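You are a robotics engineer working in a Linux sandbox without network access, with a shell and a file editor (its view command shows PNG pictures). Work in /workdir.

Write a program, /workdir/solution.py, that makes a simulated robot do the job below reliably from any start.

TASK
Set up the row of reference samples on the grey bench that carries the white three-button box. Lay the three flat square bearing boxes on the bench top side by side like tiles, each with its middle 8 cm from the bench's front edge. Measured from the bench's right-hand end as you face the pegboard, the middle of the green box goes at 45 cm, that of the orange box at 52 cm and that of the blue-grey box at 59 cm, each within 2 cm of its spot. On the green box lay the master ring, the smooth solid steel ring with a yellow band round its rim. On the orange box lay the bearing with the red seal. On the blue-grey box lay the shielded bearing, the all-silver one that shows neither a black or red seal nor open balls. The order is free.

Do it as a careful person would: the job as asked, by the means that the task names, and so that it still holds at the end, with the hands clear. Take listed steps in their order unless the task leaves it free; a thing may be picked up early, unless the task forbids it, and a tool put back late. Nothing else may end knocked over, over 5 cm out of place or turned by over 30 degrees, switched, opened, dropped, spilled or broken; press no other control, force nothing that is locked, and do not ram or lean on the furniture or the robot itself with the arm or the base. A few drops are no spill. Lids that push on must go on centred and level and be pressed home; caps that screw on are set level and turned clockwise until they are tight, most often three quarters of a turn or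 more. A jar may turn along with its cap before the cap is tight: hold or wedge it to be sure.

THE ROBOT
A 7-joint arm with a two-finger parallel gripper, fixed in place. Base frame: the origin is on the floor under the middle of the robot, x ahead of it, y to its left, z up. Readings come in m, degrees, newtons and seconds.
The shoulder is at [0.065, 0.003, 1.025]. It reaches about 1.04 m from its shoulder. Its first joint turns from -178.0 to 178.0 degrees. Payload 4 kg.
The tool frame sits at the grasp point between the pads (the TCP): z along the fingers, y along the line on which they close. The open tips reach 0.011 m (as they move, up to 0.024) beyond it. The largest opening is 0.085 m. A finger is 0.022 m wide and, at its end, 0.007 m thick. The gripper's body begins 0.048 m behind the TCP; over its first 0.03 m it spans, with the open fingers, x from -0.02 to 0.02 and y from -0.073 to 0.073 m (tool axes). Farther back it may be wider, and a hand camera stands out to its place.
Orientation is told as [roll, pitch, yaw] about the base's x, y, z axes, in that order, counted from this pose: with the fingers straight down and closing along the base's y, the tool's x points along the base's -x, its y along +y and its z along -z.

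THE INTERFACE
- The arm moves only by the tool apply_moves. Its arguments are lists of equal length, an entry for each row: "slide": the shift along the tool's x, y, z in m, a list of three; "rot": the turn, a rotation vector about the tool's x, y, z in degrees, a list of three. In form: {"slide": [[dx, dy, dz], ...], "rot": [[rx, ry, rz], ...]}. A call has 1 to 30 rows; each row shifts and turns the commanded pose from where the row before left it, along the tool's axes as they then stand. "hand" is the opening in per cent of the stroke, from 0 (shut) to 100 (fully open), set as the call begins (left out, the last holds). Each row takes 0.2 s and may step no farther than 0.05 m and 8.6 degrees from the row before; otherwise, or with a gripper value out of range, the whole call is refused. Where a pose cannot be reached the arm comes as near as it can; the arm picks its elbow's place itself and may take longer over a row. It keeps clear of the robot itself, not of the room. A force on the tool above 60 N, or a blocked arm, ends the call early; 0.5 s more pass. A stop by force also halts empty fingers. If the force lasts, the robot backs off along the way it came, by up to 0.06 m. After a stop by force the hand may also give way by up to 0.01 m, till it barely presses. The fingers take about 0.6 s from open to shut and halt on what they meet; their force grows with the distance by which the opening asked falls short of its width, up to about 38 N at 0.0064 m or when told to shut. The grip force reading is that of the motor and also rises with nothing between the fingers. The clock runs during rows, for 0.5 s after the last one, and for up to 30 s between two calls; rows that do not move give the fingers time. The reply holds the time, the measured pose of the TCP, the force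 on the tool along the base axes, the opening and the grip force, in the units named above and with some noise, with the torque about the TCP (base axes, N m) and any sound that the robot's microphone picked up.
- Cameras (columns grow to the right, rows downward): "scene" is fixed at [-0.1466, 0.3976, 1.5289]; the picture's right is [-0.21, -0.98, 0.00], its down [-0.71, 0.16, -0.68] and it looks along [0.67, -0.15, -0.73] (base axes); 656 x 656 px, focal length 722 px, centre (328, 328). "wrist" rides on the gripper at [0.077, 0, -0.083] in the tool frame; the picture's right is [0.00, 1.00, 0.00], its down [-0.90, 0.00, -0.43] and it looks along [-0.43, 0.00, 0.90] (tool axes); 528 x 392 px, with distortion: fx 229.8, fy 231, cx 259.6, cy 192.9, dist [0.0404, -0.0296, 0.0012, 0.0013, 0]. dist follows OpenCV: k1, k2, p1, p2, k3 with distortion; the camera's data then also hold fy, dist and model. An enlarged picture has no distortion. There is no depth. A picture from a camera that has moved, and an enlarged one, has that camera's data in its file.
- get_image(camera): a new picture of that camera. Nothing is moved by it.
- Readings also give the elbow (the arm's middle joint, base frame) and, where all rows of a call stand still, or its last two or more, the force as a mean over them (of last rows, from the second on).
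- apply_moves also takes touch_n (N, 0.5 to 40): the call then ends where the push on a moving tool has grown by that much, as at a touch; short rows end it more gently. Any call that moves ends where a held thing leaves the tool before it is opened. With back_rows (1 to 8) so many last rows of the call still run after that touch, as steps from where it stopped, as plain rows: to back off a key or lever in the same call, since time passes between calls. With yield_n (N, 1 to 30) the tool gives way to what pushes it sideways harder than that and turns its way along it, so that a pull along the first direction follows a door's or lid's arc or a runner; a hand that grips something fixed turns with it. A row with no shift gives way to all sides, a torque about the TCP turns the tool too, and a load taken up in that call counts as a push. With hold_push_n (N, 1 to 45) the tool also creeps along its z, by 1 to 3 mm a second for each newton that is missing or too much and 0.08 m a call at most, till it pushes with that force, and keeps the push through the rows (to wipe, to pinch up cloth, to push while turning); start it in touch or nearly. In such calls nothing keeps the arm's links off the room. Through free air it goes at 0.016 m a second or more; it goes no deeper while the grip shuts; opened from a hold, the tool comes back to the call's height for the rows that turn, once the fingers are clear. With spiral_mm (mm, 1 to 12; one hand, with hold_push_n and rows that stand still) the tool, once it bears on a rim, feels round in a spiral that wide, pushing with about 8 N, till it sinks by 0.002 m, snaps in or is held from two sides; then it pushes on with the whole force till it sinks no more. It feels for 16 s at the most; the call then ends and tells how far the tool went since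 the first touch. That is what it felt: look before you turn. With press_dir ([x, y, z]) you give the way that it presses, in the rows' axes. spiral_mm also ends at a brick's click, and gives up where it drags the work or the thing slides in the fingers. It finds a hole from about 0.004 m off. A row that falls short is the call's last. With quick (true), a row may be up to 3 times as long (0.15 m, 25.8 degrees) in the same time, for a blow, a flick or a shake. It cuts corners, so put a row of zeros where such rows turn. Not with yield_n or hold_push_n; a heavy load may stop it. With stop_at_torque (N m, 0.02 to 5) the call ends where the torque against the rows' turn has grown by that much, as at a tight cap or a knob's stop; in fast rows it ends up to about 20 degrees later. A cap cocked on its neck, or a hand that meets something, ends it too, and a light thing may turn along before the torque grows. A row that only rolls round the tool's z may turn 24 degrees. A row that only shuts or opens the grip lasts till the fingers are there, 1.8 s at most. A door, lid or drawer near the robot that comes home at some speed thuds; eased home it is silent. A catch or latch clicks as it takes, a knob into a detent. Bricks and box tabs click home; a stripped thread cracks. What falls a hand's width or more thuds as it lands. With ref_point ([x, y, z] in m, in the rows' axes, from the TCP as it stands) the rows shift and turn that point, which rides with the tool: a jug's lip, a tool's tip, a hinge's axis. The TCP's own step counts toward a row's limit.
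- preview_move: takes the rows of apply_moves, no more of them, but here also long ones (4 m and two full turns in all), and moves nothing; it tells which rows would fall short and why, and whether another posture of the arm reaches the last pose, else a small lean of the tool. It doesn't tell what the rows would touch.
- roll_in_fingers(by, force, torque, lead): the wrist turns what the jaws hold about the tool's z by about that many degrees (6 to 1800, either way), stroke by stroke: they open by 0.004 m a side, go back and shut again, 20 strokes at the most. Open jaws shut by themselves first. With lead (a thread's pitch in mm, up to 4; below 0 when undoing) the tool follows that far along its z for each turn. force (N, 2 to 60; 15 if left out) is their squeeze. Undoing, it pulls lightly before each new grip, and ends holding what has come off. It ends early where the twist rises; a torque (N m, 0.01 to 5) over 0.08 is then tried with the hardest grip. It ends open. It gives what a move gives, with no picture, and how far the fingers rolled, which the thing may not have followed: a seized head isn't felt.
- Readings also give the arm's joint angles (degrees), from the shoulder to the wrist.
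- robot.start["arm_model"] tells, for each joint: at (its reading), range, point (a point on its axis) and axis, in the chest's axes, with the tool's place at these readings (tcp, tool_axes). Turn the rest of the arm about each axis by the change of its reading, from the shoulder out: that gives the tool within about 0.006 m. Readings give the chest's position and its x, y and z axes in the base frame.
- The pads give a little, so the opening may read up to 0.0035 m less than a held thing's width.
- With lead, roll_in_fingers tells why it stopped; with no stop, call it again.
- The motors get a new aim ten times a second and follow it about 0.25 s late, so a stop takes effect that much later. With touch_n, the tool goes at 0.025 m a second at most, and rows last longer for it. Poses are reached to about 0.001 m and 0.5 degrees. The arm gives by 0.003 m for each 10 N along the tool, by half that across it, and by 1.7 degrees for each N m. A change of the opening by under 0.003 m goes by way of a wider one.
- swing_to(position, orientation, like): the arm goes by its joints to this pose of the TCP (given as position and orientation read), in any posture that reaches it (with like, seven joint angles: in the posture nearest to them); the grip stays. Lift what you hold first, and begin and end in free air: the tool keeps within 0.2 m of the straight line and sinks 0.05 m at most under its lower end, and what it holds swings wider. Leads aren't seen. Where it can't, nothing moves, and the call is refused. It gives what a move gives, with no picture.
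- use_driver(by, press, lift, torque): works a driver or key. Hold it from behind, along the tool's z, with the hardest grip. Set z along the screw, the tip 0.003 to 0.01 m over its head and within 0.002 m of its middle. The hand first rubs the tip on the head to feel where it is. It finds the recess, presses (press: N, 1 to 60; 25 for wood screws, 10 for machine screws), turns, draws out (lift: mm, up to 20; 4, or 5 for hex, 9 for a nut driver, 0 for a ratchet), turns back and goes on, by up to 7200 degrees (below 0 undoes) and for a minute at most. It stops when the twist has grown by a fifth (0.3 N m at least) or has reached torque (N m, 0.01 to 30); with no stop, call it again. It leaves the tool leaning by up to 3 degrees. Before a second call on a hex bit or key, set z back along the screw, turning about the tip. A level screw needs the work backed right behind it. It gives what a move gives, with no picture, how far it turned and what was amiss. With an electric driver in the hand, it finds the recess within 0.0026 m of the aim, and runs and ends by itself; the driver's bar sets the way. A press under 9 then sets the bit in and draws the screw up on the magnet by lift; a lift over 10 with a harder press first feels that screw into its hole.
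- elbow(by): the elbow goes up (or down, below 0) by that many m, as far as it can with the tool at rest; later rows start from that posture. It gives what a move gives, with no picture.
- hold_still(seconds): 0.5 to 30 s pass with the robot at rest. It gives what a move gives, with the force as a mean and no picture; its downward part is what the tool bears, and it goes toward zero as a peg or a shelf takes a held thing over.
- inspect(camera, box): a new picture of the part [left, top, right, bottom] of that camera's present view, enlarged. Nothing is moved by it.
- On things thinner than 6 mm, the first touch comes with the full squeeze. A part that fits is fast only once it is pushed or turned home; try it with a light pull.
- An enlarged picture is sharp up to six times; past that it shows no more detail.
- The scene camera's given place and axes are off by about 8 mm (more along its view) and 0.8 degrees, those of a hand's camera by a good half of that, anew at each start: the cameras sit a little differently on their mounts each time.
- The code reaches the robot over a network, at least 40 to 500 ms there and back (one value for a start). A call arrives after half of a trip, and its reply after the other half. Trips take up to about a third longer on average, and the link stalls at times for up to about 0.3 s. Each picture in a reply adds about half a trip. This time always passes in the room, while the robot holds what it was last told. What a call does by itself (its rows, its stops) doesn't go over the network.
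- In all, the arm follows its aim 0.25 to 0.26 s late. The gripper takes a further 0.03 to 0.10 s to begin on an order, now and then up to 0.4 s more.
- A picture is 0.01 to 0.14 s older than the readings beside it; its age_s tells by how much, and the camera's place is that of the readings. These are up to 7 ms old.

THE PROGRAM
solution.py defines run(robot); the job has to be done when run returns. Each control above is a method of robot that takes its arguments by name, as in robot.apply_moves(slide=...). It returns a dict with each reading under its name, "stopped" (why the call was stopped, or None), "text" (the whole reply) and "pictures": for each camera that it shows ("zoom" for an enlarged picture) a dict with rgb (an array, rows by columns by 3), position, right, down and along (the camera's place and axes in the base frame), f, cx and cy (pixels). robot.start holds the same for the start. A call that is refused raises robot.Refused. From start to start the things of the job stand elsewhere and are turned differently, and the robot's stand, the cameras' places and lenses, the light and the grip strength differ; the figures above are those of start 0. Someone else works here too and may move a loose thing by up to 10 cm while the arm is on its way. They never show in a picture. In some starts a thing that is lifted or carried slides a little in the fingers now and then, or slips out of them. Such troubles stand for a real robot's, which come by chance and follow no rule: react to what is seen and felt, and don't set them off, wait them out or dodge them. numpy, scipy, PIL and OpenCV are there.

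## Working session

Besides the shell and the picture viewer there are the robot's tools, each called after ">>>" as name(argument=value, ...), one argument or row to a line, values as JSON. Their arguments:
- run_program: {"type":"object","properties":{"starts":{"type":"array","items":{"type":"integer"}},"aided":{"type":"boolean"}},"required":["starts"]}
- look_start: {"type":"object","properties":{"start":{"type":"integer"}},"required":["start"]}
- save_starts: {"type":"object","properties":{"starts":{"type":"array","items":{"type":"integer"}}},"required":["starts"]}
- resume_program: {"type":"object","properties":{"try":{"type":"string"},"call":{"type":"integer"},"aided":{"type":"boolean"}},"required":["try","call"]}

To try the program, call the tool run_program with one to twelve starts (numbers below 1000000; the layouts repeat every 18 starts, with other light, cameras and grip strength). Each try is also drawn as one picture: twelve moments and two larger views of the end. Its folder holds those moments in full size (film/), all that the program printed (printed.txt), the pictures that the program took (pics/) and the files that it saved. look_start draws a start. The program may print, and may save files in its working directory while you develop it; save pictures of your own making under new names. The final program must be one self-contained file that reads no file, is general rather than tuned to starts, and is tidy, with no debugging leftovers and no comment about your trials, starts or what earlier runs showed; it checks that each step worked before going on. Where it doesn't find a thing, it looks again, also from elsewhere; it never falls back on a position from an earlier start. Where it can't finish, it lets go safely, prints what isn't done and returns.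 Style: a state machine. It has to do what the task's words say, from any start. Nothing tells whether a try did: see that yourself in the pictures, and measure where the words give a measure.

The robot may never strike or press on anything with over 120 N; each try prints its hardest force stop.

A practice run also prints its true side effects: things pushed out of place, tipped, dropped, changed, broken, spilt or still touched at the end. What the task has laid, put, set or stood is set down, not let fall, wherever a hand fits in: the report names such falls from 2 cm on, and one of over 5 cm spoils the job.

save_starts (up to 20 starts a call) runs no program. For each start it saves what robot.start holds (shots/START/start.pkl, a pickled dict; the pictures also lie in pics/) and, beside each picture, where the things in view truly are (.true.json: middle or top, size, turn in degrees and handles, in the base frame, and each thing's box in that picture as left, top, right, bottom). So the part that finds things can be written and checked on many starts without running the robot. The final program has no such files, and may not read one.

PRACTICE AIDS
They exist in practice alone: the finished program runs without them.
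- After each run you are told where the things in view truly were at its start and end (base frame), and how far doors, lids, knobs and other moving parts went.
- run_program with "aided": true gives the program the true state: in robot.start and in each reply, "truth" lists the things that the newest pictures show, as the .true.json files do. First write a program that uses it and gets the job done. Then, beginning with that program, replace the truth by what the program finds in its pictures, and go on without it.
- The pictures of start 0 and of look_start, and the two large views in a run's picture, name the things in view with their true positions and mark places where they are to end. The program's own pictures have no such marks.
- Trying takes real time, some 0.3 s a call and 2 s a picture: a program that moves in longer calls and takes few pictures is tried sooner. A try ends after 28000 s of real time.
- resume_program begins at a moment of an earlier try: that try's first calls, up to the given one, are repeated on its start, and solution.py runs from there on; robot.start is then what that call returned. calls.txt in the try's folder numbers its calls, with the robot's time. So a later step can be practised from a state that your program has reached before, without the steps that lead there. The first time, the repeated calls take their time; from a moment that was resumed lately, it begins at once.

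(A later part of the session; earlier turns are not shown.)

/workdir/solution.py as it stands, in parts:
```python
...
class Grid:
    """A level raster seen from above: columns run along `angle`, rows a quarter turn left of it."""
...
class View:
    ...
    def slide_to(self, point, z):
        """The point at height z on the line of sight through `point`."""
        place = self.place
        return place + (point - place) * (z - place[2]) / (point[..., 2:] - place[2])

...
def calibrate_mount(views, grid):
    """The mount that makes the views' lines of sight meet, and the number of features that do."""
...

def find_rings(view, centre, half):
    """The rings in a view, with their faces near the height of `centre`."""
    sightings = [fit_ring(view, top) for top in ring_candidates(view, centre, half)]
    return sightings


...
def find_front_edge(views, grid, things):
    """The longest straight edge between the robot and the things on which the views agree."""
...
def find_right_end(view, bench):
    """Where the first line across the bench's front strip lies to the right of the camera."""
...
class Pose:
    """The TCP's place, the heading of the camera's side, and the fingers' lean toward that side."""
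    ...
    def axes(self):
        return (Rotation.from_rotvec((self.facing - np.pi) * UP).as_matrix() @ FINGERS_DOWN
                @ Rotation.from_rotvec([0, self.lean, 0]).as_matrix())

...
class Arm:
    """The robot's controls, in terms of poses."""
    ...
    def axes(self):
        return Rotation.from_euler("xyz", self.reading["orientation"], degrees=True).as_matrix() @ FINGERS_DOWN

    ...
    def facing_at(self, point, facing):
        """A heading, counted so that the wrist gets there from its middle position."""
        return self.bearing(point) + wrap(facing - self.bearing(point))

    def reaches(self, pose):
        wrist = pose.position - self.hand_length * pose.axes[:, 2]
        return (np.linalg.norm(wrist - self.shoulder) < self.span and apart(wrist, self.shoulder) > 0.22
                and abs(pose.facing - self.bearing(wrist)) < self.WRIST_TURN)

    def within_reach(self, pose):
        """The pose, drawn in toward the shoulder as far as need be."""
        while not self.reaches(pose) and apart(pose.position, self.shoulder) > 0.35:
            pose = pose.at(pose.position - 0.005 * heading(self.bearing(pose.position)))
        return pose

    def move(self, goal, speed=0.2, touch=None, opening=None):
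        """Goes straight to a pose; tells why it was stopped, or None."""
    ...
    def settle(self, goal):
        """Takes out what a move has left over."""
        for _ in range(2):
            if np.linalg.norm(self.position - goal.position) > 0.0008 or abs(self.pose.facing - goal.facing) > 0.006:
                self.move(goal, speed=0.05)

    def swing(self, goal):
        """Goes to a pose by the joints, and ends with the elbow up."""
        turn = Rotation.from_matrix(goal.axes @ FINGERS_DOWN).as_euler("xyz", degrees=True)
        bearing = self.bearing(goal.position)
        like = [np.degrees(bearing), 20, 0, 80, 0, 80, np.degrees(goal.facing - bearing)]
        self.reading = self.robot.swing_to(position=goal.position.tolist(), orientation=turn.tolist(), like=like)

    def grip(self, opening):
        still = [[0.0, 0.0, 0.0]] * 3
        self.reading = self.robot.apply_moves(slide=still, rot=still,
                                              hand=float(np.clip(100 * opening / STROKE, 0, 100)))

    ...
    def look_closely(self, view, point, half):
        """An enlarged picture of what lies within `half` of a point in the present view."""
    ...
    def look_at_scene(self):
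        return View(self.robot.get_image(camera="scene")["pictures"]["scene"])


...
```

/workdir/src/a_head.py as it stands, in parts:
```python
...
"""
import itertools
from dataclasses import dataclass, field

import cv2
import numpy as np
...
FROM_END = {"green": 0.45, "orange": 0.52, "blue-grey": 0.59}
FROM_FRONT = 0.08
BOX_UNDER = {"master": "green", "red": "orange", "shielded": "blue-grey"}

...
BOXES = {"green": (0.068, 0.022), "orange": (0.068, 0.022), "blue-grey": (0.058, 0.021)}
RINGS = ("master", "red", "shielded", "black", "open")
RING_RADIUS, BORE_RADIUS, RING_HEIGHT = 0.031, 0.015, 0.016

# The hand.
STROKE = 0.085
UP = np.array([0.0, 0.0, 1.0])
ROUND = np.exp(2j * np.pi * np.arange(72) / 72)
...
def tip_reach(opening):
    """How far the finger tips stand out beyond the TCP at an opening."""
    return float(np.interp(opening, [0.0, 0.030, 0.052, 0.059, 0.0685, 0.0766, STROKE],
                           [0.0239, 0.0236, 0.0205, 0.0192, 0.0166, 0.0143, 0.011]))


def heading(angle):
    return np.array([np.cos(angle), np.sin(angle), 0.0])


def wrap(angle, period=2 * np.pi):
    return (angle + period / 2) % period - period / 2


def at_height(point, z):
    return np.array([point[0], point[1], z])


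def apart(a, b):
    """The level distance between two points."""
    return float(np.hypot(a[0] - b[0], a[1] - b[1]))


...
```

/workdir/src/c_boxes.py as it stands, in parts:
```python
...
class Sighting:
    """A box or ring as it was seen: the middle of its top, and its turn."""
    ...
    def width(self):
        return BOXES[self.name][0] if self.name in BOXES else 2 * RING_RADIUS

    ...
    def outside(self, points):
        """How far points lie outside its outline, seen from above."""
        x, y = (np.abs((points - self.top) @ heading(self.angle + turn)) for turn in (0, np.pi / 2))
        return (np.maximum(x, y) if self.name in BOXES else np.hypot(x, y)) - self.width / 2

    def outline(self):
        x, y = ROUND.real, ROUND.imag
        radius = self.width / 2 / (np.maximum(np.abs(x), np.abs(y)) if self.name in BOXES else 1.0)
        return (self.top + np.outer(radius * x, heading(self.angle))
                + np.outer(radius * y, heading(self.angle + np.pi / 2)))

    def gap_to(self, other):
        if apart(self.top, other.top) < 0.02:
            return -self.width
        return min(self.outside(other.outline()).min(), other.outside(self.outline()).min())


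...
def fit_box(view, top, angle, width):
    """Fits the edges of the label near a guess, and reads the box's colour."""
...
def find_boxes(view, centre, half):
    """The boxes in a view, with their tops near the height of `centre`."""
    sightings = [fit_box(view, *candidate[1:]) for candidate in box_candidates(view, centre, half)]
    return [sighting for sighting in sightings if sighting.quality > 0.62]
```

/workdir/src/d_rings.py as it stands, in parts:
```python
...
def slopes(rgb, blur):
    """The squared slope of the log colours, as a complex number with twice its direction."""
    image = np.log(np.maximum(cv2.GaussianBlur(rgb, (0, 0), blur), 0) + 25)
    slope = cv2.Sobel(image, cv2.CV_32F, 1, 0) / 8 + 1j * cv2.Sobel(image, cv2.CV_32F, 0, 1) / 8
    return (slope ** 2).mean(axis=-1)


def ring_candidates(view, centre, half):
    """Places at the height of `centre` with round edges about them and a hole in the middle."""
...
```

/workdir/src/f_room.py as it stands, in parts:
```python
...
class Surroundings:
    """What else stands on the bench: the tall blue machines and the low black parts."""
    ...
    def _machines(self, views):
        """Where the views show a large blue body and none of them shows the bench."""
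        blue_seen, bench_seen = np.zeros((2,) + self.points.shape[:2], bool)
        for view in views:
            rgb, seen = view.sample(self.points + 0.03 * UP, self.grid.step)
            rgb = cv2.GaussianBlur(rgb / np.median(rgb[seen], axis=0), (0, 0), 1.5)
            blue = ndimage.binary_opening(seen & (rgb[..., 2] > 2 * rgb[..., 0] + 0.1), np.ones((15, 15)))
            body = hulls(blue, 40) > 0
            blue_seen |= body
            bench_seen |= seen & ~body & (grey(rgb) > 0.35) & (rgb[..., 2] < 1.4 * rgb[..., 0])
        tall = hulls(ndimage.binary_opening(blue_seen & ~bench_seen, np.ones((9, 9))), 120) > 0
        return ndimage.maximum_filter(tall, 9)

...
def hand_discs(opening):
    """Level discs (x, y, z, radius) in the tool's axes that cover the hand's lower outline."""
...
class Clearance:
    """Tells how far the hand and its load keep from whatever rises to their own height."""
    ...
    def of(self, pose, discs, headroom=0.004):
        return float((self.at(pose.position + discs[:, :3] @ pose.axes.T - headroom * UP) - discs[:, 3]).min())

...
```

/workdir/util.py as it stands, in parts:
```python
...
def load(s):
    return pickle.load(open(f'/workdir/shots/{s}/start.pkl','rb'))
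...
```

View /workdir/view/maps.png

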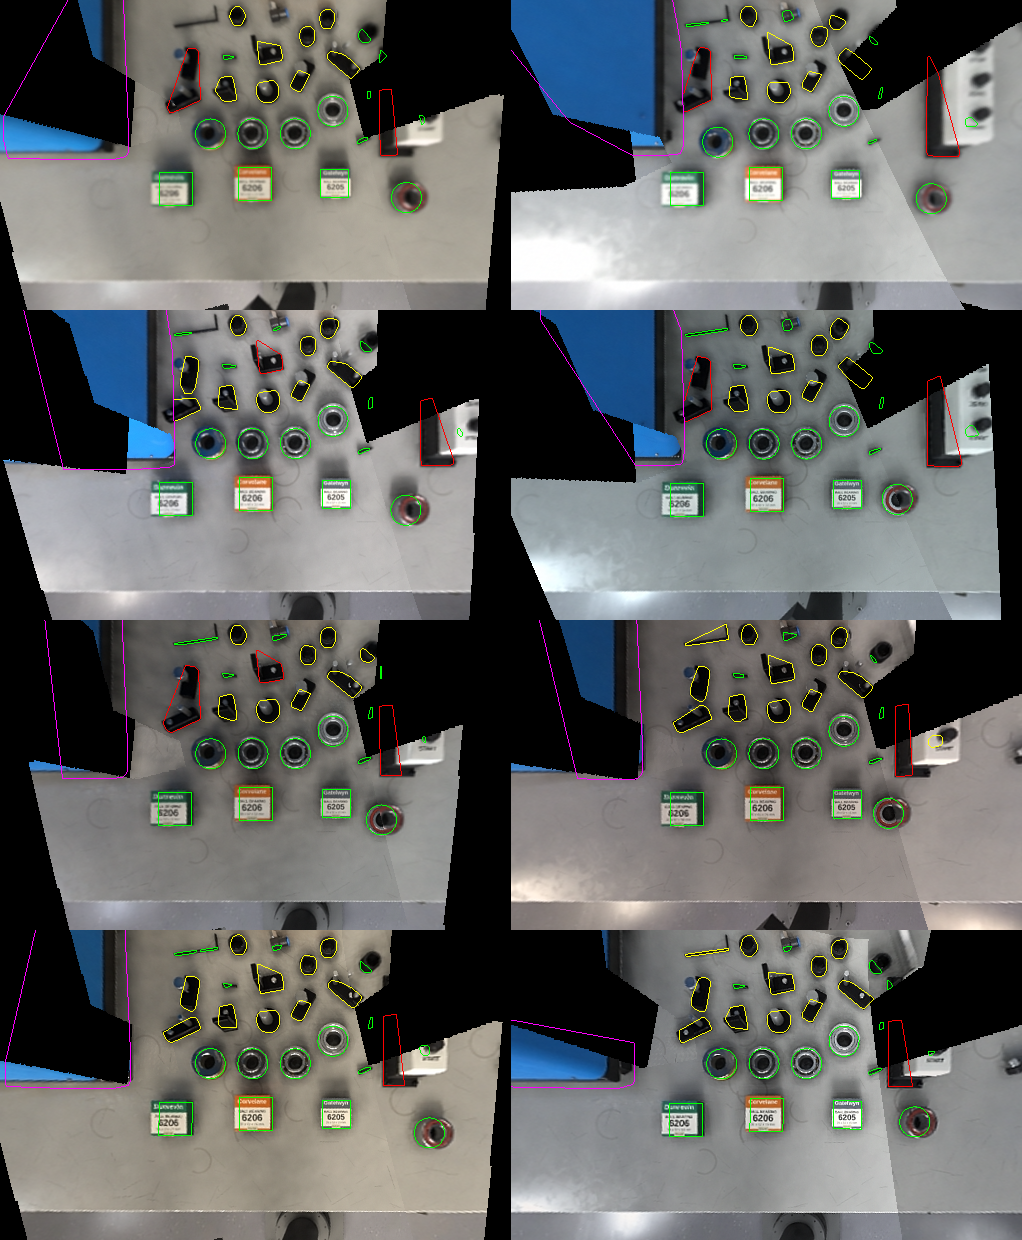

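```bash
cd /workdir && python - <<'EOF'
s=open('src/f_room.py').read()
s=s.replace('''        """Where the views show a large blue body and none of them shows the bench."""
        blue_seen, bench_seen = np.zeros((2,) + self.points.shape[:2], bool)''','''        """Where the views show a large blue body and none shows the bench, and the unseen beside it."""
        blue_seen, bench_seen, any_seen = np.zeros((3,) + self.points.shape[:2], bool)''')
s=s.replace('''            blue_seen |= body
''','''            blue_seen |= body
            any_seen |= seen
''')
s=s.replace('''        return ndimage.maximum_filter(tall, 9)''','''        tall = ndimage.binary_propagation(tall, mask=tall | ~any_seen & ndimage.maximum_filter(tall, 201))
        return ndimage.maximum_filter(tall, 9)''')
open('src/f_room.py','w').write(s)
s=open('src/d_rings.py').read()
s=s[:s.index('def find_rings')] if 'def find_rings' in s else s
if not s.endswith('\n\n\n'): s=s.rstrip('\n')+'\n\n\n'
open('src/d_rings.py','w').write(s)
EOF
cat > src/h_scene.py <<'EOF'
# -------------------------------------------------------------------------------------- scene

@dataclass
class Load:
    """A held thing: the middle of its top in the tool's axes, and its turn against the hand."""
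    name: str
    offset: np.ndarray
    twist: float

    @classmethod
    def between(cls, pose, thing):
        return cls(thing.name, (thing.top - pose.position) @ pose.axes, thing.angle - pose.facing)

    def at(self, pose):
        return Sighting(self.name, pose.position + pose.axes @ self.offset, pose.facing + self.twist)

    def discs(self, pose):
        """Discs in the tool's axes that cover the hand and the underside of the load."""
        thing = self.at(pose)
        rim = (thing.outline()[::3] - thing.height * UP - pose.position) @ pose.axes
        points = np.vstack([rim, (rim + rim.mean(axis=0)) / 2])
        return np.vstack([hand_discs(thing.width), np.column_stack([points, np.full(len(points), 0.003)])])


class Scene:
    """What is known of the bench and the things on it, and the planning that follows from it."""

    def __init__(self, arm, bench, centre, views):
        self.arm, self.bench = arm, bench
        self.surroundings = Surroundings(bench, centre, views)
        self.hub = bench.point(bench.from_end(centre) - 0.05, 0.15)
        self.things, self.last_seen = {}, {}

    @property
    def floor(self):
        return self.bench.corner[2]

    # What is seen

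    def look(self, wanted=(), thorough=False):
        """Takes a picture and notes what it shows; a wanted thing that it doesn't show is forgotten."""
        view = self.arm.look()
        self.surroundings.note(view)
        centre = view.slide_to(self.arm.position + 0.2 * self.arm.axes[:, 2], self.floor)
        expected = [self.things[name] for name in wanted if name in self.things]
        sightings = find_boxes(view, centre + BOX_HEIGHT * UP, 0.28)
        sightings += [box for thing in expected if thing.name in BOXES
                      if (box := fit_box(view, thing.top, thing.angle, thing.width)).quality > BOX_QUALITY]
        for top in self._rings_to_inspect(view, centre, expected, thorough):
            ring = fit_ring(self.arm.look_closely(view, top, 0.045), top)
            if ring.quality > RING_QUALITY:
                sightings.append(ring)
        for name in wanted:
            self.things.pop(name, None)
        for sighting in sorted(sightings, key=lambda s: -s.quality):
            if not any(other.name == sighting.name and other.quality > sighting.quality for other in sightings):
                self.note(view, sighting)

    def _rings_to_inspect(self, view, centre, expected, thorough):
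        """The likely rings in a view, without those that lie where a ring is known to lie."""
        candidates = [found for height in (RING_HEIGHT, RING_HEIGHT + BOX_HEIGHT)
                      for found in ring_candidates(view, centre + height * UP, 0.28)]
        sought = [thing for thing in expected if thing.name in RINGS]
        known = [thing for thing in self.things.values() if thing.name in RINGS
                 and not any(thing is other for other in sought)]

        def off(top, other):
            return apart(view.slide_to(top, other[2]), other)

        tops = []
        for score, top in sorted(candidates, key=lambda found: -found[0]):
            near = any(off(top, thing.top) < 0.03 for thing in sought)
            if (score > (0.36 if near or thorough else 0.52) and all(off(top, other) > 0.03 for other in tops)
                    and all(off(top, thing.top) > 0.006 for thing in known)):
                tops.append(top)
        return tops[:8] + [thing.top for thing in sought if all(off(top, thing.top) > 0.03 for top in tops)]

    def note(self, view, thing):
        """Puts a sighting on the level that it most likely rests on, and enters it."""
        levels = [self.floor] + [other.top[2] for other in self.things.values()
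                                 if other.name != thing.name and apart(other.top, thing.top) < 0.04]
        levels += [self.floor + BOX_HEIGHT] * (thing.name in RINGS)
        level = min(levels, key=lambda z: abs(z - thing.base))
        if thing.base < self.floor - 0.02 or thing.base > self.floor + 0.06:
            return
        if thing.base < level + 0.007:
            thing.top = view.slide_to(thing.top, level + thing.height)
        known = self.things.get(thing.name)
        if known is not None and np.linalg.norm(known.top - thing.top) < 0.005:
            return
        for other in list(self.things.values()):
            if abs(other.base - thing.base) < 0.008 and other.gap_to(thing) < -0.012:
                del self.things[other.name]
        self.put(thing)

    def put(self, thing):
        self.things[thing.name] = self.last_seen[thing.name] = thing

    # Where things belong

    def spot(self, name):
        """A thing as it is to lie in the end; the outer boxes keep a joint's width from the middle one."""
        if name in BOX_UNDER:
            return Sighting(name, self.things[BOX_UNDER[name]].top + RING_HEIGHT * UP)
        offset = FROM_END[name] - FROM_END["orange"]
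        least = (BOXES[name][0] + BOXES["orange"][0]) / 2 + JOINT
        from_end = FROM_END["orange"] + np.sign(offset) * max(abs(offset), least)
        return Sighting(name, self.bench.point(from_end, FROM_FRONT, BOXES[name][1]), self.bench.back)

    def in_place(self, name):
        if name not in self.things or name in BOX_UNDER and not self.in_place(BOX_UNDER[name]):
            return False
        thing, spot = self.things[name], self.spot(name)
        askew = name in BOXES and abs(wrap(thing.angle - spot.angle, np.pi / 2)) > np.radians(5)
        return apart(thing.top, spot.top) < 0.007 and abs(thing.base - spot.base) < 0.005 and not askew

    def in_the_way(self, target, margin=0.002):
        """The names of the things that take up some of a target's room."""
        return [name for name, thing in self.things.items() if name != target.name
                and thing.top[2] > target.base + 0.004 and thing.gap_to(target) < margin]

    def lying_on(self, name):
        below = self.things[name]
        return [other.name for other in self.things.values()
                if other.base > below.base + 0.006 and other.gap_to(below) < -0.004]

    def free_spot(self, name):
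        """A thing's spot, shifted a little along the row if a neighbour needs that; None if it is taken."""
        spot = self.spot(name)
        for shift in (0, 0.002, -0.002, 0.004, -0.004):
            target = Sighting(name, spot.top + shift * heading(self.bench.back + np.pi / 2), spot.angle)
            if not self.in_the_way(target, 0.003):
                return target
        return None

    def parking(self, name, near):
        """A roomy place outside the row at which a thing can wait."""
        places = self.bench.point(*np.meshgrid(np.arange(0.2, 0.9, 0.01), np.arange(0.08, 0.26, 0.01))).reshape(-1, 3)
        room = self.clearance(ignored=[name]).at(places)
        for box in BOXES:
            room = np.minimum(room, self.spot(box).outside(places))
        distance = np.linalg.norm(places[:, :2] - near[:2], axis=1)
        place = places[np.argmax(np.minimum(room, 0.085) - 0.05 * distance)]
        return Sighting(name, place + Sighting(name, place).height * UP, self.bench.back)

    # How the hand gets there

    def clearance(self, ignored=(), above=None):
        """The free room, without the ignored things and those that end below a height."""
        things = list(self.things.values())
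        low = [thing.name for thing in things if above is not None and thing.top[2] < above + 0.003]
        return Clearance(self.surroundings, things, list(ignored) + low)

    def best_grasp(self, name, failed):
        """The grasp, and its opening, with the most room and the least lean and turn; or None."""
        thing, arm = self.things[name], self.arm
        clearance = self.clearance([name], above=thing.base)
        facings = (thing.angle if name in BOXES else self.bench.back) + np.radians(
            np.arange(0, 360, 90 if name in BOXES else 15))
        options = []
        for facing, lean, play in itertools.product(facings, np.radians((0, 10, -10, 20, -20, 30)), (0.018, 0.01)):
            height = tip_reach(thing.width) * np.cos(lean) + 0.011 * abs(np.sin(lean)) + 0.002
            position = at_height(thing.top, thing.base + height)
            position -= (height - thing.height / 2) * np.tan(lean) * heading(facing)
            pose = Pose(position, arm.facing_at(position, facing), lean)
            opening = min(thing.width + play, STROKE)
            above = pose.at_height(position[2] + HOVER)
            if not arm.reaches(above) or clearance.of(above, hand_discs(STROKE)) < 0.003:
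                continue
            gap = min(clearance.of(pose, hand_discs(width)) for width in (opening, thing.width))
            off_row = abs(wrap(facing - self.bench.back - np.pi / 2, np.pi))
            tried = sum(abs(wrap(facing - other, np.pi)) < 0.3 for other in failed)
            merit = (min(gap, 0.012) + 0.5 * min(gap, 0.003) + 0.3 * play - 0.012 * abs(lean) - 0.001 * off_row
                     - 0.0007 * abs(pose.facing - arm.pose.facing) - 0.006 * tried)
            options.append((merit, pose, opening))
        return max(options, key=lambda option: option[0])[1:] if options else None

    def release_pose(self, load, target):
        """The pose that lays the load on its target, with the fingers before and behind it."""
        now, clearance = self.arm.pose, self.clearance(above=target.base)
        options = []
        for side in (1, -1):
            facing = self.bench.back + side * np.pi / 2
            if load.name in BOXES:
                facing += wrap(target.angle - load.twist - facing, np.pi / 2)
            pose = Pose(target.top, self.arm.facing_at(target.top, facing), now.lean)
            pose = pose.at(target.top - pose.axes @ load.offset)
            gap = clearance.of(pose, hand_discs(STROKE))
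            options.append((self.arm.reaches(pose), min(gap, 0.004) - 0.0005 * abs(pose.facing - now.facing), pose))
        return max(options, key=lambda option: option[:2])[2]

    def routes(self, start, goal):
        """Ways between two poses: straight, or drawing back toward the open bench to turn there."""
        def drawn_back(pose, share):
            return pose.at(pose.position + share * (at_height(self.hub, pose.position[2]) - pose.position))

        shares = sorted(itertools.product((0, 0.3, 0.6, 1), repeat=2), key=sum)
        return [[start] + [drawn_back(start, a)] * (a > 0) + [drawn_back(goal, b)] * (b > 0) + [goal]
                for a, b in shares]

    def empty_route(self, goal):
        """The first roomy way to a pose, above all low things."""
        start, clearance, discs = self.arm.pose, self.clearance(), hand_discs(STROKE)
        start = start.at_height(max(start.position[2], self.floor + 0.095))
        room = min(0.025, clearance.of(start, discs) - 0.002, clearance.of(goal, discs) - 0.002)
        return max(self.routes(start, goal), key=lambda route: min(clearance.along(route, discs), room))

    def loaded_route(self, load, goal):
        """The lowest way on which the load clears everything, to above a pose."""
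        start, clearance = self.arm.pose, self.clearance()
        discs, below = load.discs(start), start.position[2] - load.at(start).base
        room = min([0.006] + [clearance.of(pose.at_height(self.floor + 0.2), discs) - 0.002 for pose in (start, goal)])
        least = max(load.at(goal).base - self.floor + 0.012, 0.018)
        for lift in np.arange(least, 0.1, 0.004):
            for route in self.routes(*(pose.at_height(self.floor + lift + below) for pose in (start, goal))):
                if clearance.along(route, discs) >= room:
                    return route
        return route

    def vantage(self, point, facing, height):
        """A pose to look from, drawn toward the open bench until it is within reach and roomy."""
        clearance, discs = self.clearance(), hand_discs(STROKE)
        for share in np.linspace(0, 1, 21):
            position = at_height(point + share * (self.hub - point), self.floor + height)
            pose = Pose(position, self.arm.facing_at(position, self.bench.back + facing))
            if self.arm.reaches(pose) and clearance.of(pose, discs) > 0.025:
                break
        return pose

    def follow(self, route, speed, opening=None):
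        """Rises to a route and follows it, by touch where it passes close to a machine."""
        clearance, arm = self.clearance(), self.arm
        for pose in route:
            now = arm.pose
            if np.linalg.norm(pose.position - now.position) < 0.001 and abs(pose.facing - now.facing) < 0.01:
                continue
            aloft = [end.at_height(self.floor + 0.2) for end in (now, pose)]
            tight = apart(now.position, pose.position) > 0.002 and clearance.along(aloft, hand_discs(STROKE)) < 0.015
            stopped = arm.move(pose, speed, touch=10 if tight else None, opening=opening if pose is not route[0] else None)
            if stopped:
                return stopped
        return None


EOF
cat > src/i_job.py <<'EOF'
# ------------------------------------------------------------------------------ state machine

class Stuck(Exception):
    """The job cannot go on."""


class Job:
    """Each state is a method that does one step and returns the next state."""
    MOST_TRIES = 10

    def __init__(self, robot):
        self.arm = Arm(robot)
        self.views, self.centre, self.scene = [], None, None
        self.name = self.target = self.grasp = self.load = None
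        self.tries, self.failed, self.dropped = Counter(), defaultdict(list), set()
        self.vantages = {}

    def run(self):
        state = self.orient
        for _ in range(MOST_STEPS):
            state = state()
            if state is None:
                return
        raise Stuck("too many steps")

    def travel(self, pose, opening=STROKE):
        """Takes the empty hand to a pose; backs off if it meets something."""
        route = self.scene.empty_route(pose)
        if self.scene.follow(route, 0.18, opening):
            now = self.arm.pose
            self.arm.move(now.at(now.position + 0.2 * (at_height(self.scene.hub, route[0].position[2]) - now.position)), 0.05)
            return False
        return True

    def boxes_in(self, views):
        """The boxes in some views, and the bench's height as their size tells it."""
        boxes = [box for view in views for box in find_boxes(view, self.centre + BOX_HEIGHT * UP, 0.3)]
        if not boxes:
            raise Stuck("no box is to be seen")
        return boxes, float(np.median([box.base for box in boxes]))

    def calibrate(self, step):
        mount, agreeing = calibrate_mount(self.views, Grid(self.centre + 0.01 * UP, 0.3, step))
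        if agreeing > 25:
            self.arm.mount[:] = mount

    def map_bench(self, boxes):
        bench = find_front_edge(self.views, Grid(self.centre, 0.5, 0.0015), [box.top for box in boxes])
        if bench is None:
            raise Stuck("the bench's front edge is not to be seen")
        self.scene = Scene(self.arm, bench, self.centre, self.views)

    # Measuring the bench

    def orient(self):
        """Finds roughly where the boxes are; looks again with the hand raised and turned."""
        arm = self.arm
        start = arm.pose
        for turn in (0, 0, 1.2, -1.2):
            for view in (arm.look_at_scene(), arm.look()):
                axis = view.place + view.given_axes[2]
                boxes = max((find_boxes(view, view.slide_to(axis, z), 0.4) for z in np.arange(0.65, 0.96, 0.075)), key=len)
                if boxes:
                    self.centre = at_height(np.mean([box.top for box in boxes], axis=0),
                                            np.median([box.base for box in boxes]))
                    return self.overview
            arm.swing(Pose(start.position + 0.1 * UP, arm.bearing(start.position) + turn))
        raise Stuck("no box is to be seen")

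    def overview(self):
        """Looks from high above for the bench's front edge and for what is tall."""
        arm, height = self.arm, self.centre[2] + 0.34
        bearing = arm.bearing(self.centre)
        if arm.position[2] < height:
            arm.move(arm.pose.at_height(height))
        for side, turn in ((0, 0), (0.08, 1.4), (-0.07, -1.3), (-0.02, -2.2)):
            position = at_height(self.centre, height) + side * heading(bearing + np.pi / 2) - 0.04 * heading(bearing)
            pose = arm.within_reach(Pose(position, bearing + turn))
            if not self.views:
                arm.swing(pose)
            elif arm.move(pose, opening=STROKE):
                raise Stuck("the hand met something above the bench")
            self.views.append(arm.look())
        self.calibrate(0.0015)
        boxes, floor = self.boxes_in(self.views)
        self.centre = at_height(np.mean([box.top for box in boxes], axis=0), floor)
        self.map_bench(boxes)
        return self.survey

    def survey(self):
        """Looks from closer by, and calibrates the hand's camera on all views."""
        bench = self.scene.bench
        for shift, facing in ((0.03, -np.pi / 2), (-0.05, 0), (-0.1, np.pi / 2)):
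            self.travel(self.scene.vantage(bench.point(bench.from_end(self.centre) + shift, 0.24), facing, 0.17))
            self.views.append(self.arm.look())
        self.calibrate(0.001)
        return self.feel

    def feel(self):
        """Touches a bare place of the bench, and brings the camera's heights in line with it."""
        arm, scene = self.arm, self.scene
        boxes, seen = self.boxes_in(self.views[-3:])
        self.travel(scene.vantage(scene.hub, 0, 0.15))
        strip = Grid(at_height(scene.bench.point(scene.bench.from_end(scene.hub), 0.06), seen), 0.14, 0.002, scene.bench.back)
        rgb, visible = arm.look().plan(strip)
        busy = ndimage.maximum_filter(np.abs(slopes(rgb, 1.5)) + ~visible, 31)[:, strip.middle]
        place = strip.point(strip.middle, np.argmin(busy))
        above = Pose(place + 0.06 * UP, arm.facing_at(place, scene.bench.back))
        arm.move(above.at_height(arm.position[2]), opening=0.0)
        arm.move(above, 0.1)
        if not arm.move(above.at_height(seen - 0.005), 0.01, touch=3):
            raise Stuck("the bench top is not where it was seen")
        floor = arm.position[2] - tip_reach(0.0)
        arm.move(above.at_height(floor + 0.1), 0.1)
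        self.centre[2] = floor
        view = self.views[-1]
        arm.mount[:3] += (seen - floor + 0.001) * view.given_axes @ view.tool[1][:, 2]
        self.map_bench(boxes)
        return self.find_end

    def find_end(self):
        """Follows the front edge to the right until two views agree on where the bench ends."""
        arm, scene, bench = self.arm, self.scene, self.scene.bench
        along, ends = bench.from_end(scene.hub) - 0.25, []
        for _ in range(8):
            pose = arm.within_reach(Pose(bench.point(along, 0.1, 0.17), arm.facing_at(bench.point(along, 0.1), bench.back)))
            self.travel(pose)
            self.views.append(arm.look())
            end = find_right_end(self.views[-1], bench)
            if end is not None and any(abs(end - other) < 0.006 for other in ends):
                bench.corner = bench.point(end, 0.0)
                return self.plan
            ends += [] if end is None else [end]
            along = along - 0.08 if end is None else end + 0.12 + 0.04 * (len(ends) % 2 == 0)
        raise Stuck("the bench's right-hand end is not to be seen")

    # Choosing what to do

    def plan(self):
        """Picks the next thing and where it goes: to its spot, or out of another thing's way."""
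        scene = self.scene
        todo = [name for name in (*BOXES, *BOX_UNDER) if not scene.in_place(name) and name not in self.dropped
                and BOX_UNDER.get(name) not in self.dropped]
        if not todo:
            return self.check_row
        missing = [name for name in todo if name not in scene.things]
        for name in list(self.vantages):
            if name not in missing:
                del self.vantages[name]
        raised = [name for name, thing in scene.things.items() if name in BOX_UNDER
                  and thing.base > scene.floor + 0.012 and not scene.in_place(name)]
        if missing and not (raised and set(missing) <= set(BOXES)):
            self.name = missing[0]
            return self.search
        for name in todo:
            ready = name in scene.things and not scene.lying_on(name) and (name in BOXES or scene.in_place(BOX_UNDER[name]))
            if ready and (target := scene.free_spot(name)) is not None:
                self.name, self.target = name, target
                return self.approach
        first = todo[0]
        blockers = raised if missing else scene.lying_on(first) + scene.in_the_way(scene.spot(first), 0.003)
        blockers = [name for name in blockers if name not in self.dropped and not scene.lying_on(name)]
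        if not blockers:
            self.dropped.add(first)
            return self.plan
        self.name = blockers[0]
        self.target = scene.parking(self.name, scene.things[self.name].top)
        return self.approach

    def search(self):
        """Looks for a thing from one more place: first where it was last, then all over the bench."""
        scene, bench = self.scene, self.scene.bench
        if self.name not in self.vantages:
            last = scene.last_seen.get(self.name)
            near = [] if last is None else [(last.top, facing) for facing in (0, np.pi / 2, -np.pi / 2)]
            sweep = [(bench.point(from_end, from_front), facing)
                     for from_front, facing in ((0.26, 0), (0.2, -np.pi / 2), (0.3, np.pi / 2), (0.1, -2.4))
                     for from_end in (0.42, 0.7, 0.2, 0.95)]
            self.vantages[self.name] = near + sweep
        if not self.vantages[self.name]:
            self.dropped.add(self.name)
            return self.plan
        point, facing = self.vantages[self.name].pop(0)
        self.travel(scene.vantage(point, facing, 0.17))
        scene.look(thorough=len(self.vantages[self.name]) < 12)
        return self.plan

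    # Moving one thing

    def approach(self):
        """Hovers over the thing and looks at it, until it lies where the grasp expects it."""
        scene, name = self.scene, self.name
        self.tries[name] += 1
        choice = scene.best_grasp(name, self.failed[name])
        if choice is None or self.tries[name] > self.MOST_TRIES:
            self.dropped.add(name)
            return self.plan
        pose, opening = choice
        if not self.travel(pose.at_height(pose.position[2] + HOVER), opening):
            self.failed[name].append(pose.facing)
            return self.plan
        expected = scene.things[name]
        scene.look([name])
        if name not in scene.things or apart(scene.things[name].top, expected.top) > 0.012 or scene.lying_on(name):
            return self.plan
        self.grasp = scene.best_grasp(name, self.failed[name])
        return self.plan if self.grasp is None else self.pick

    def pick(self):
        """Lowers the open fingers by touch, shuts them, and checks the width."""
        arm, scene, thing = self.arm, self.scene, self.scene.things[self.name]
        pose, opening = self.grasp
        above = pose.at_height(pose.position[2] + HOVER)
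        if not self.travel(above, opening):
            return self.plan
        arm.grip(opening)
        arm.settle(above)
        touched = arm.move(pose, 0.05, touch=4)
        if not touched or arm.position[2] < pose.position[2] + 0.002:
            arm.settle(pose)
            arm.grip(0.0)
            if -0.005 < arm.width - thing.width < 0.003:
                self.load = Load.between(pose, scene.things.pop(self.name))
                return self.carry
            arm.grip(opening)
        self.failed[self.name].append(pose.facing)
        arm.move(arm.pose.at_height(above.position[2]), 0.08)
        scene.look([self.name])
        return self.plan

    def holding(self):
        return self.arm.width > self.load.at(self.arm.pose).width - 0.008

    def look_at_load(self):
        """Measures anew how the load sits in the fingers."""
        view, pose = self.arm.look(), self.arm.pose
        expected = self.load.at(pose)
        if expected.name in BOXES:
            seen, least = fit_box(view, expected.top, expected.angle, expected.width), BOX_QUALITY
        else:
            seen, least = fit_ring(self.arm.look_closely(view, expected.top, 0.045), expected.top), RING_QUALITY
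        if seen.quality > least and np.linalg.norm(seen.top - expected.top) < 0.025:
            self.load = Load.between(pose, Sighting(expected.name, seen.top, seen.angle))
        return view

    def carry_to(self, pose):
        """Carries the load low to above a pose; tells whether it got there."""
        for _ in range(2):
            stopped = self.scene.follow(self.scene.loaded_route(self.load, pose), 0.1)
            if not stopped or not self.holding():
                break
        return not stopped and self.holding()

    def carry(self):
        """Brings the load above its target. A sample halts short of its box to see that it is still there."""
        scene, name = self.scene, self.name
        pose = scene.release_pose(self.load, self.target)
        if self.target.base > scene.floor + 0.01:
            if not self.carry_to(pose.at(pose.position + 0.1 * heading(scene.bench.back))):
                return self.recover
            view = self.arm.look()
            for box in find_boxes(view, at_height(self.target.top, self.target.base), 0.14):
                scene.note(view, box)
            target = scene.free_spot(name) if scene.in_place(BOX_UNDER[name]) else None
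            self.target = target or scene.parking(name, self.arm.position)
            pose = scene.release_pose(self.load, self.target)
        return self.set_down if self.carry_to(pose) else self.recover

    def set_down(self):
        """Lines the load up and lowers it until it is borne."""
        arm, scene = self.arm, self.scene
        self.look_at_load()
        pose = scene.release_pose(self.load, self.target)
        above = pose.at_height(arm.position[2])
        arm.move(above, 0.05)
        arm.settle(above)
        if self.holding():
            arm.move(pose.at_height(pose.position[2] - self.target.base + scene.floor - 0.006), 0.01, touch=3)
        if not self.holding():
            return self.recover
        if arm.position[2] > pose.position[2] + 0.008 and self.tries[self.name, "blocked"] < 2:
            self.tries[self.name, "blocked"] += 1
            arm.move(above, 0.05)
            self.target = scene.parking(self.name, arm.position)
            return self.carry
        return self.release

    def release(self):
        """Lets go, rises, and looks at how the thing lies."""
        arm, thing = self.arm, self.load.at(self.arm.pose)
        arm.grip(min(thing.width + 0.016, STROKE))
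        self.load = None
        self.scene.put(thing)
        arm.move(arm.pose.at_height(arm.position[2] + HOVER), 0.08)
        self.scene.look([thing.name])
        return self.plan

    def recover(self):
        """After a stop on the way: sets the load down where it is, or looks for it if it is gone."""
        arm, scene = self.arm, self.scene
        if self.holding():
            self.lower_load()
            return self.release
        scene.last_seen[self.name], self.load = self.load.at(arm.pose), None
        arm.move(arm.pose.at_height(scene.floor + 0.13), 0.08)
        arm.grip(STROKE)
        scene.look(thorough=True)
        return self.plan

    def lower_load(self):
        pose = self.arm.pose
        self.arm.move(pose.at_height(pose.position[2] - self.load.at(pose).base + self.scene.floor - 0.006), 0.01, touch=3)

    # Ending

    def check_row(self):
        """Looks at the whole row once more from where the hand is to stay."""
        scene = self.scene
        laid = [name for name in (*BOXES, *BOX_UNDER) if scene.in_place(name)]
        self.travel(scene.vantage(scene.bench.point(FROM_END["orange"], FROM_FRONT), 0, 0.17))
        scene.look([name for name in laid if not scene.lying_on(name)])
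        return None if all(scene.in_place(name) for name in laid) else self.plan

    def let_go(self):
        """Sets down what the hand holds and takes the hand clear."""
        if self.load is not None:
            self.lower_load()
            self.arm.grip(STROKE)
        if self.scene is not None:
            self.arm.move(self.arm.pose.at_height(max(self.arm.position[2], self.scene.floor + 0.12)), 0.08)

    def undone(self):
        return [f"the {name} box" if name in BOXES else f"the {name} sample" for name in (*BOXES, *BOX_UNDER)
                if self.scene is None or not self.scene.in_place(name)]


def run(robot):
    job = Job(robot)
    try:
        job.run()
    except (Stuck, robot.Refused) as trouble:
        print(f"Stopped: {trouble}")
        job.let_go()
    undone = job.undone()
    print("Not in place: " + ", ".join(undone) if undone else "The row of samples is set up.")
EOF
python - <<'EOF'
s=open('/workdir/src/a_head.py').read()
s=s.replace("import itertools\nfrom dataclasses import dataclass, field\n","import itertools\nfrom collections import Counter, defaultdict\nfrom dataclasses import dataclass\n")
s=s.replace('FROM_FRONT = 0.08\n','FROM_FRONT, JOINT = 0.08, 0.005\n')
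s=s.replace('RINGS = (','BOX_HEIGHT = 0.022\nRINGS = (')
s=s.replace('# The hand.\nSTROKE = 0.085\n','# How well a picture has to match a box or a ring.\nBOX_QUALITY, RING_QUALITY = 0.62, 0.05\n\n# The hand.\nSTROKE, HOVER, MOST_STEPS = 0.085, 0.075, 500\n')
open('/workdir/src/a_head.py','w').write(s)
s=open('/workdir/src/c_boxes.py').read()
s=s.replace("sighting.quality > 0.62","sighting.quality > BOX_QUALITY")
open('/workdir/src/c_boxes.py','w').write(s)
EOF
cat > dbg.py <<'EOF'


# ---- practice-only logging
import pickle, traceback, time as _time
_L=open('log.txt','w');_D=[];_T={}
def _log(*a): print(*a,file=_L,flush=True)
def _r(x,k=1000): return np.round(np.array(x,float)*k,1).tolist()
class _Proxy:
    def __init__(s,r): s._r=r; s.start=r.start; s.Refused=r.Refused; s.n=0
    def __getattr__(s,n):
        f=getattr(s._r,n)
        def g(**k):
            r=f(**k); s.n+=1
            t=r.get('truth')
            if t is not None:
                _T['t']=t['things'] if isinstance(t,dict) else t
            if 'position' in r:
                _log('   #%d %s t=%.1f rows=%d touch=%s hand=%s pos=%s F=%s w=%.1f j7=%.0f'%(s.n,n,r['time_s'],len(k.get('slide',())),k.get('touch_n'),k.get('hand') and round(k['hand']),_r(r['position']),r['ft_force'],r['width']*1000,r['joint angles'][6]),('STOP '+str(r['stopped'])) if r['stopped'] else '',*[l for l in r['text'].splitlines() if 'sound' in l.lower() or 'short' in l.lower() or 'thud' in l.lower()])
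            return r
        return g
_TN={'width master ring':'master','red sealed bearing':'red','shielded bearing':'shielded'}
def _err(th):
    if 't' not in _T: return ''
    c=[x for x in _T['t'] if (x['name']=='bearing box' and th.name in BOXES) or _TN.get(x['name'])==th.name]
    if not c: return ''
    x=min(c,key=lambda x:apart(x['centre'],th.top))
    return 'err=%s'%_r(th.top-th.height/2*UP-x['centre'])+(' yaw=%.1f'%np.degrees(wrap(th.angle-np.radians(x['yaw']),np.pi/2)) if th.name in BOXES else '')+(' tilt=%s'%x['tilt'] if 'tilt' in x else '')
def _wrap(cls,n,after):
    f=getattr(cls,n)
    def g(s,*a,**k):
        r=f(s,*a,**k); after(s,r,*a,**k); return r
    g.__name__=n
    setattr(cls,n,g)
def _sd(b,th): return '%s s=%.1f d=%.1f h=%.1f a=%.1f q=%.2f'%(th.name,1000*b.from_end(th.top),1000*b.from_front(th.top),1000*(th.top[2]-b.corner[2]),np.degrees(wrap(th.angle-b.back,np.pi/2)) if th.name in BOXES else 0,th.quality)
_wrap(Scene,'put',lambda s,r,th:_log('  put',_sd(s.bench,th),_err(th)))
_wrap(Scene,'best_grasp',lambda s,r,n,f:_log('  grasp',n,r and ('facing=%.0f lean=%.0f open=%.0f gap=%.1f'%(np.degrees(r[0].facing-s.bench.back),np.degrees(r[0].lean),1000*r[1],1000*s.clearance([n],above=s.things[n].base).of(r[0],hand_discs(r[1]))))))
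_wrap(Scene,'loaded_route',lambda s,r,l,g:_log('  route n=%d lift=%.0f'%(len(r),1000*(l.at(r[0]).base-s.floor))))
_wrap(Job,'calibrate',lambda s,r,st:_log('  mount',_r(s.arm.mount[:3]),_r(s.arm.mount[3:],57.3)))
_wrap(Job,'map_bench',lambda s,r,b:_log('  bench',_r(s.scene.bench.corner),np.degrees(s.scene.bench.back),_r(s.arm.mount[:3])))
_wrap(Job,'find_end',lambda s,r:_log('  corner',_r(s.scene.bench.corner)))
_wrap(Job,'look_at_load',lambda s,r:_log('  load',_r(s.load.offset),'twist %.1f'%np.degrees(wrap(s.load.twist,np.pi/2)),_err(s.load.at(s.arm.pose))))
_fr=fit_ring
def fit_ring(v,t):
    r=_fr(v,t);_log('  ring',r.name,_r(r.top),'q=%.3f'%r.quality,np.round(getattr(r,'features',0),2).tolist(),_err(r));_D.append(('ring',len(_V)-1,t,r.name,r.quality));return r
_V=[]
for _n in('look','look_closely'):
    _wrap(Arm,_n,lambda s,r,*a:(_V.append({**r.__dict__,'rgb':r.rgb.astype(np.uint8)}),_log('  view',len(_V)-1)))
_EV=[]
for _n in 'orient overview survey feel find_end plan search approach pick carry set_down release recover check_row'.split():
    def _mk(n,f):
        def g(s):
            _log('STATE',n,s.name if n in('search','approach','pick','carry','set_down','release','recover') else '',_sd(s.scene.bench,s.target) if n in('approach','carry') else '')
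            if n not in('plan',): _EV.append(n[:3]+(':'+s.name[:2] if n in('approach','search','recover') else ''))
            _T['job']=s
            return f(s)
        return g
    setattr(Job,_n,_mk(_n,getattr(Job,_n)))
_run=run
def run(robot):
    try: _run(_Proxy(robot))
    except Exception:
        _log(traceback.format_exc());print(traceback.format_exc()[-600:])
    j=_T['job']
    print(' '.join(e for e in _EV if e[:3] in('app','sea','rec','che')))
    pickle.dump({'views':_V,'fits':_D,'mount':j.arm.mount,'bench':j.scene and (j.scene.bench.corner,j.scene.bench.back),'tall':j.scene and j.scene.surroundings.tall,'dark':j.scene and j.scene.surroundings.dark,'centre':j.centre},open('data.pkl','wb'))
EOF
cat > mk.sh <<'EOF'
#!/bin/bash
cd /workdir
if [ "$1" = final ]; then cat src/[a-y]_*.py > solution.py; else cat src/[a-y]_*.py dbg.py > solution.py; fi
python -c "import ast;ast.parse(open('solution.py').read())" && wc -l solution.py
EOF
chmod +x mk.sh; ./mk.sh; cat runs/004_start0/calls.txt | head -5; python -c "
import json;t=json.load(open('shots/0/pics/000_scene.true.json'))['things'];print([x for x in t if 'master' in x['name'] or x['name']=='bearing box'][:2])"
```

```text
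1454 solution.py
1 1.8 s apply_moves
2 9.8 s swing_to
3 9.9 s get_image
4 13.7 s apply_moves
5 13.9 s get_image
[{'name': 'bearing box', 'centre': [0.269, 0.495, 0.811], 'size': [0.068, 0.068, 0.022], 'yaw': -45.0, 'tilt': 0, 'foot_top_z': [0.8, 0.822], 'box': [116, 472, 207, 558]}, {'name': 'bearing box', 'centre': [0.389, 0.389, 0.811], 'size': [0.068, 0.068, 0.022], 'yaw': -45.0, 'tilt': 0, 'foot_top_z': [0.8, 0.822], 'box': [203, 375, 282, 446]}]
```

>>> run_program(
  starts=[0,12],
  aided=true,
)

```text
start 0: the program ran to its end; ended at 372 s after 208 calls; force stops 0; side effects: none; picture: runs/005_start0/film.png
truly, at the start (base frame, m): bearing box middle [0.269, 0.495, 0.811], turned -45.0 degrees; width bench top top [0.447, 0.599, 0.8], turned -45.0 degrees; bearing box middle [0.389, 0.389, 0.811], turned -45.0 degrees; bearing box middle [0.502, 0.276, 0.81], turned -45.0 degrees; width master ring middle [0.396, 0.523, 0.808], turned 72.0 degrees; red sealed bearing middle [0.583, 0.156, 0.808], turned -17.0 degrees; shielded bearing middle [0.601, 0.382, 0.808], turned -19.0 degrees; inner ring middle [0.583, 0.156, 0.808], turned to -0.0 degrees (shut 0.0, open 360.0); width bench upper right drawer key middle [0.56, -0.063, 0.713], turned to -0.0 degrees (shut 0.0, open 90.0); width gauge start button middle [0.67, 0.268, 0.858], slid to -0.0 (shut 0.0, open 0.004); m-six by twenty-two cap screw middle [0.604, 0.296, 0.805], turned -25.0 degrees; width bench upper right drawer middle [0.642, 0.027, 0.652], slid to 0.0 (shut 0.0, open 0.3)
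truly, at the end (base frame, m): bearing box middle [0.436, 0.176, 0.811], turned -46.0 degrees; width bench top top [0.447, 0.599, 0.8], turned -45.0 degrees; bearing box middle [0.385, 0.228, 0.811], turned -46.0 degrees; bearing box middle [0.337, 0.277, 0.81], turned -45.0 degrees; width master ring middle [0.436, 0.175, 0.83], turned 117.0 degrees; red sealed bearing middle [0.385, 0.227, 0.83], turned 13.0 degrees; shielded bearing middle [0.337, 0.276, 0.829], turned -18.0 degrees; inner ring middle [0.385, 0.227, 0.83], turned to 0.0 degrees (shut 0.0, open 360.0); inner ring middle [0.337, 0.276, 0.829], turned to -0.0 degrees (shut 0.0, open 360.0); open bearing middle [0.516, 0.403, 0.808], turned -171.0 degrees; inner ring middle [0.516, 0.403, 0.808], turned to -0.0 degrees (shut 0.0, open 360.0); m-six by twenty-two cap screw middle [0.604, 0.296, 0.805], turned -25.0 degrees; black sealed bearing middle [0.456, 0.463, 0.808], turned 9.0 degrees; inner ring middle [0.456, 0.463, 0.808], turned to -0.0 degrees (shut 0.0, open 360.0); width gauge start button middle [0.67, 0.268, 0.858], slid to -0.0 (shut 0.0, open 0.004); locating mandrel middle [0.537, 0.502, 0.817], turned -45.0 degrees
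truly, parts that move: inner ring turns from 0 (shut) to 360 (open) degrees: -0 at the start, -0 to -0 on the way, -0 at the end; width bench upper right drawer key turns from 0 (shut) to 90 (open) degrees: -0 at the start, -0 to -0 on the way, -0 at the end; width gauge start button slides from 0 (shut) to 4 (open) mm: -0 at the start, -0 to -0 on the way, -0 at the end; width bench upper right drawer slides from 0 (shut) to 300 (open) mm: 0 at the start, 0 to 0 on the way, 0 at the end; inner ring turns from 0 (shut) to 360 (open) degrees: -0 at the start, -0 to -0 on the way, -0 at the end; inner ring turns from 0 (shut) to 360 (open) degrees: -0 at the start, -0 to -0 on the way, -0 at the end; inner ring turns from 0 (shut) to 360 (open) degrees: -0 at the start, -0 to -0 on the way, -0 at the end; inner ring turns from 0 (shut) to 360 (open) degrees: -0 at the start, -0 to -0 on the way, -0 at the end
The row of samples is set up.
sea:gr sea:gr sea:gr sea:gr app:gr app:gr app:or app:bl app:ma app:re app:sh sea:sh sea:sh sea:sh sea:sh sea:sh app:sh che

start 12: the program ran to its end; ended at 313 s after 171 calls; force stops 0; side effects: none; picture: runs/005_start12/film.png
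truly, at the start (base frame, m): bearing box middle [0.169, 0.524, 0.811], turned -45.0 degrees; width bench top top [0.412, 0.564, 0.8], turned -45.0 degrees; bearing box middle [0.289, 0.418, 0.811], turned -45.0 degrees; bearing box middle [0.402, 0.305, 0.81], turned -45.0 degrees; width master ring middle [0.275, 0.55, 0.808], turned -53.0 degrees; red sealed bearing middle [0.489, 0.179, 0.808], turned 44.0 degrees; shielded bearing middle [0.501, 0.411, 0.808], turned -19.0 degrees; black sealed bearing middle [0.356, 0.492, 0.808], turned 9.0 degrees; inner ring middle [0.356, 0.492, 0.808], turned to -0.0 degrees (shut 0.0, open 360.0); probe holder middle [0.303, 0.637, 0.82], turned -20.0 degrees; inner ring middle [0.416, 0.432, 0.808], turned to -0.0 degrees (shut 0.0, open 360.0); open bearing middle [0.416, 0.432, 0.808], turned -171.0 degrees; sensor bracket middle [0.384, 0.591, 0.821], turned 55.0 degrees; locating mandrel middle [0.437, 0.531, 0.817], turned -45.0 degrees; toe clamp middle [0.367, 0.68, 0.818], turned 35.0 degrees; inner ring middle [0.501, 0.411, 0.808], turned to -0.0 degrees (shut 0.0, open 360.0)
truly, at the end (base frame, m): bearing box middle [0.403, 0.138, 0.811], turned -135.0 degrees; width bench top top [0.412, 0.564, 0.8], turned -45.0 degrees; bearing box middle [0.35, 0.19, 0.811], turned -44.0 degrees; bearing box middle [0.301, 0.238, 0.81], turned -45.0 degrees; width master ring middle [0.403, 0.14, 0.83], turned -52.0 degrees; red sealed bearing middle [0.349, 0.19, 0.83], turned 14.0 degrees; shielded bearing middle [0.3, 0.239, 0.829], turned -19.0 degrees; inner ring middle [0.349, 0.19, 0.83], turned to 0.0 degrees (shut 0.0, open 360.0); inner ring middle [0.3, 0.239, 0.829], turned to -0.0 degrees (shut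 0.0, open 360.0); m-six by twenty-two cap screw middle [0.504, 0.325, 0.805], turned -25.0 degrees; inner ring middle [0.416, 0.432, 0.808], turned to -0.0 degrees (shut 0.0, open 360.0); open bearing middle [0.416, 0.432, 0.808], turned -171.0 degrees; width gauge start button middle [0.635, 0.232, 0.858], slid to -0.0 (shut 0.0, open 0.004); black sealed bearing middle [0.356, 0.492, 0.808], turned 9.0 degrees; inner ring middle [0.356, 0.492, 0.808], turned to -0.0 degrees (shut 0.0, open 360.0); m-six by twenty-two cap screw middle [0.581, 0.384, 0.805], turned 35.0 degrees
truly, parts that move: inner ring turns from 0 (shut) to 360 (open) degrees: -0 at the start, -0 to -0 on the way, -0 at the end; inner ring turns from 0 (shut) to 360 (open) degrees: -0 at the start, -0 to -0 on the way, -0 at the end; inner ring turns from 0 (shut) to 360 (open) degrees: -0 at the start, -0 to -0 on the way, 0 at the end; inner ring turns from 0 (shut) to 360 (open) degrees: -0 at the start, -0 to -0 on the way, 0 at the end; width gauge start button slides from 0 (shut) to 4 (open) mm: -0 at the start, -0 to -0 on the way, -0 at the end; width gauge zero button slides from 0 (shut) to 4 (open) mm: -0 at the start, -0 to -0 on the way, -0 at the end; inner ring turns from 0 (shut) to 360 (open) degrees: -0 at the start, -0 to -0 on the way, -0 at the end; inner ring turns from 0 (shut) to 360 (open) degrees: 0 at the start, 0 to 0 on the way, 0 at the end
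The row of samples is set up.
sea:gr sea:gr app:gr app:or app:bl app:ma app:re app:sh che
```

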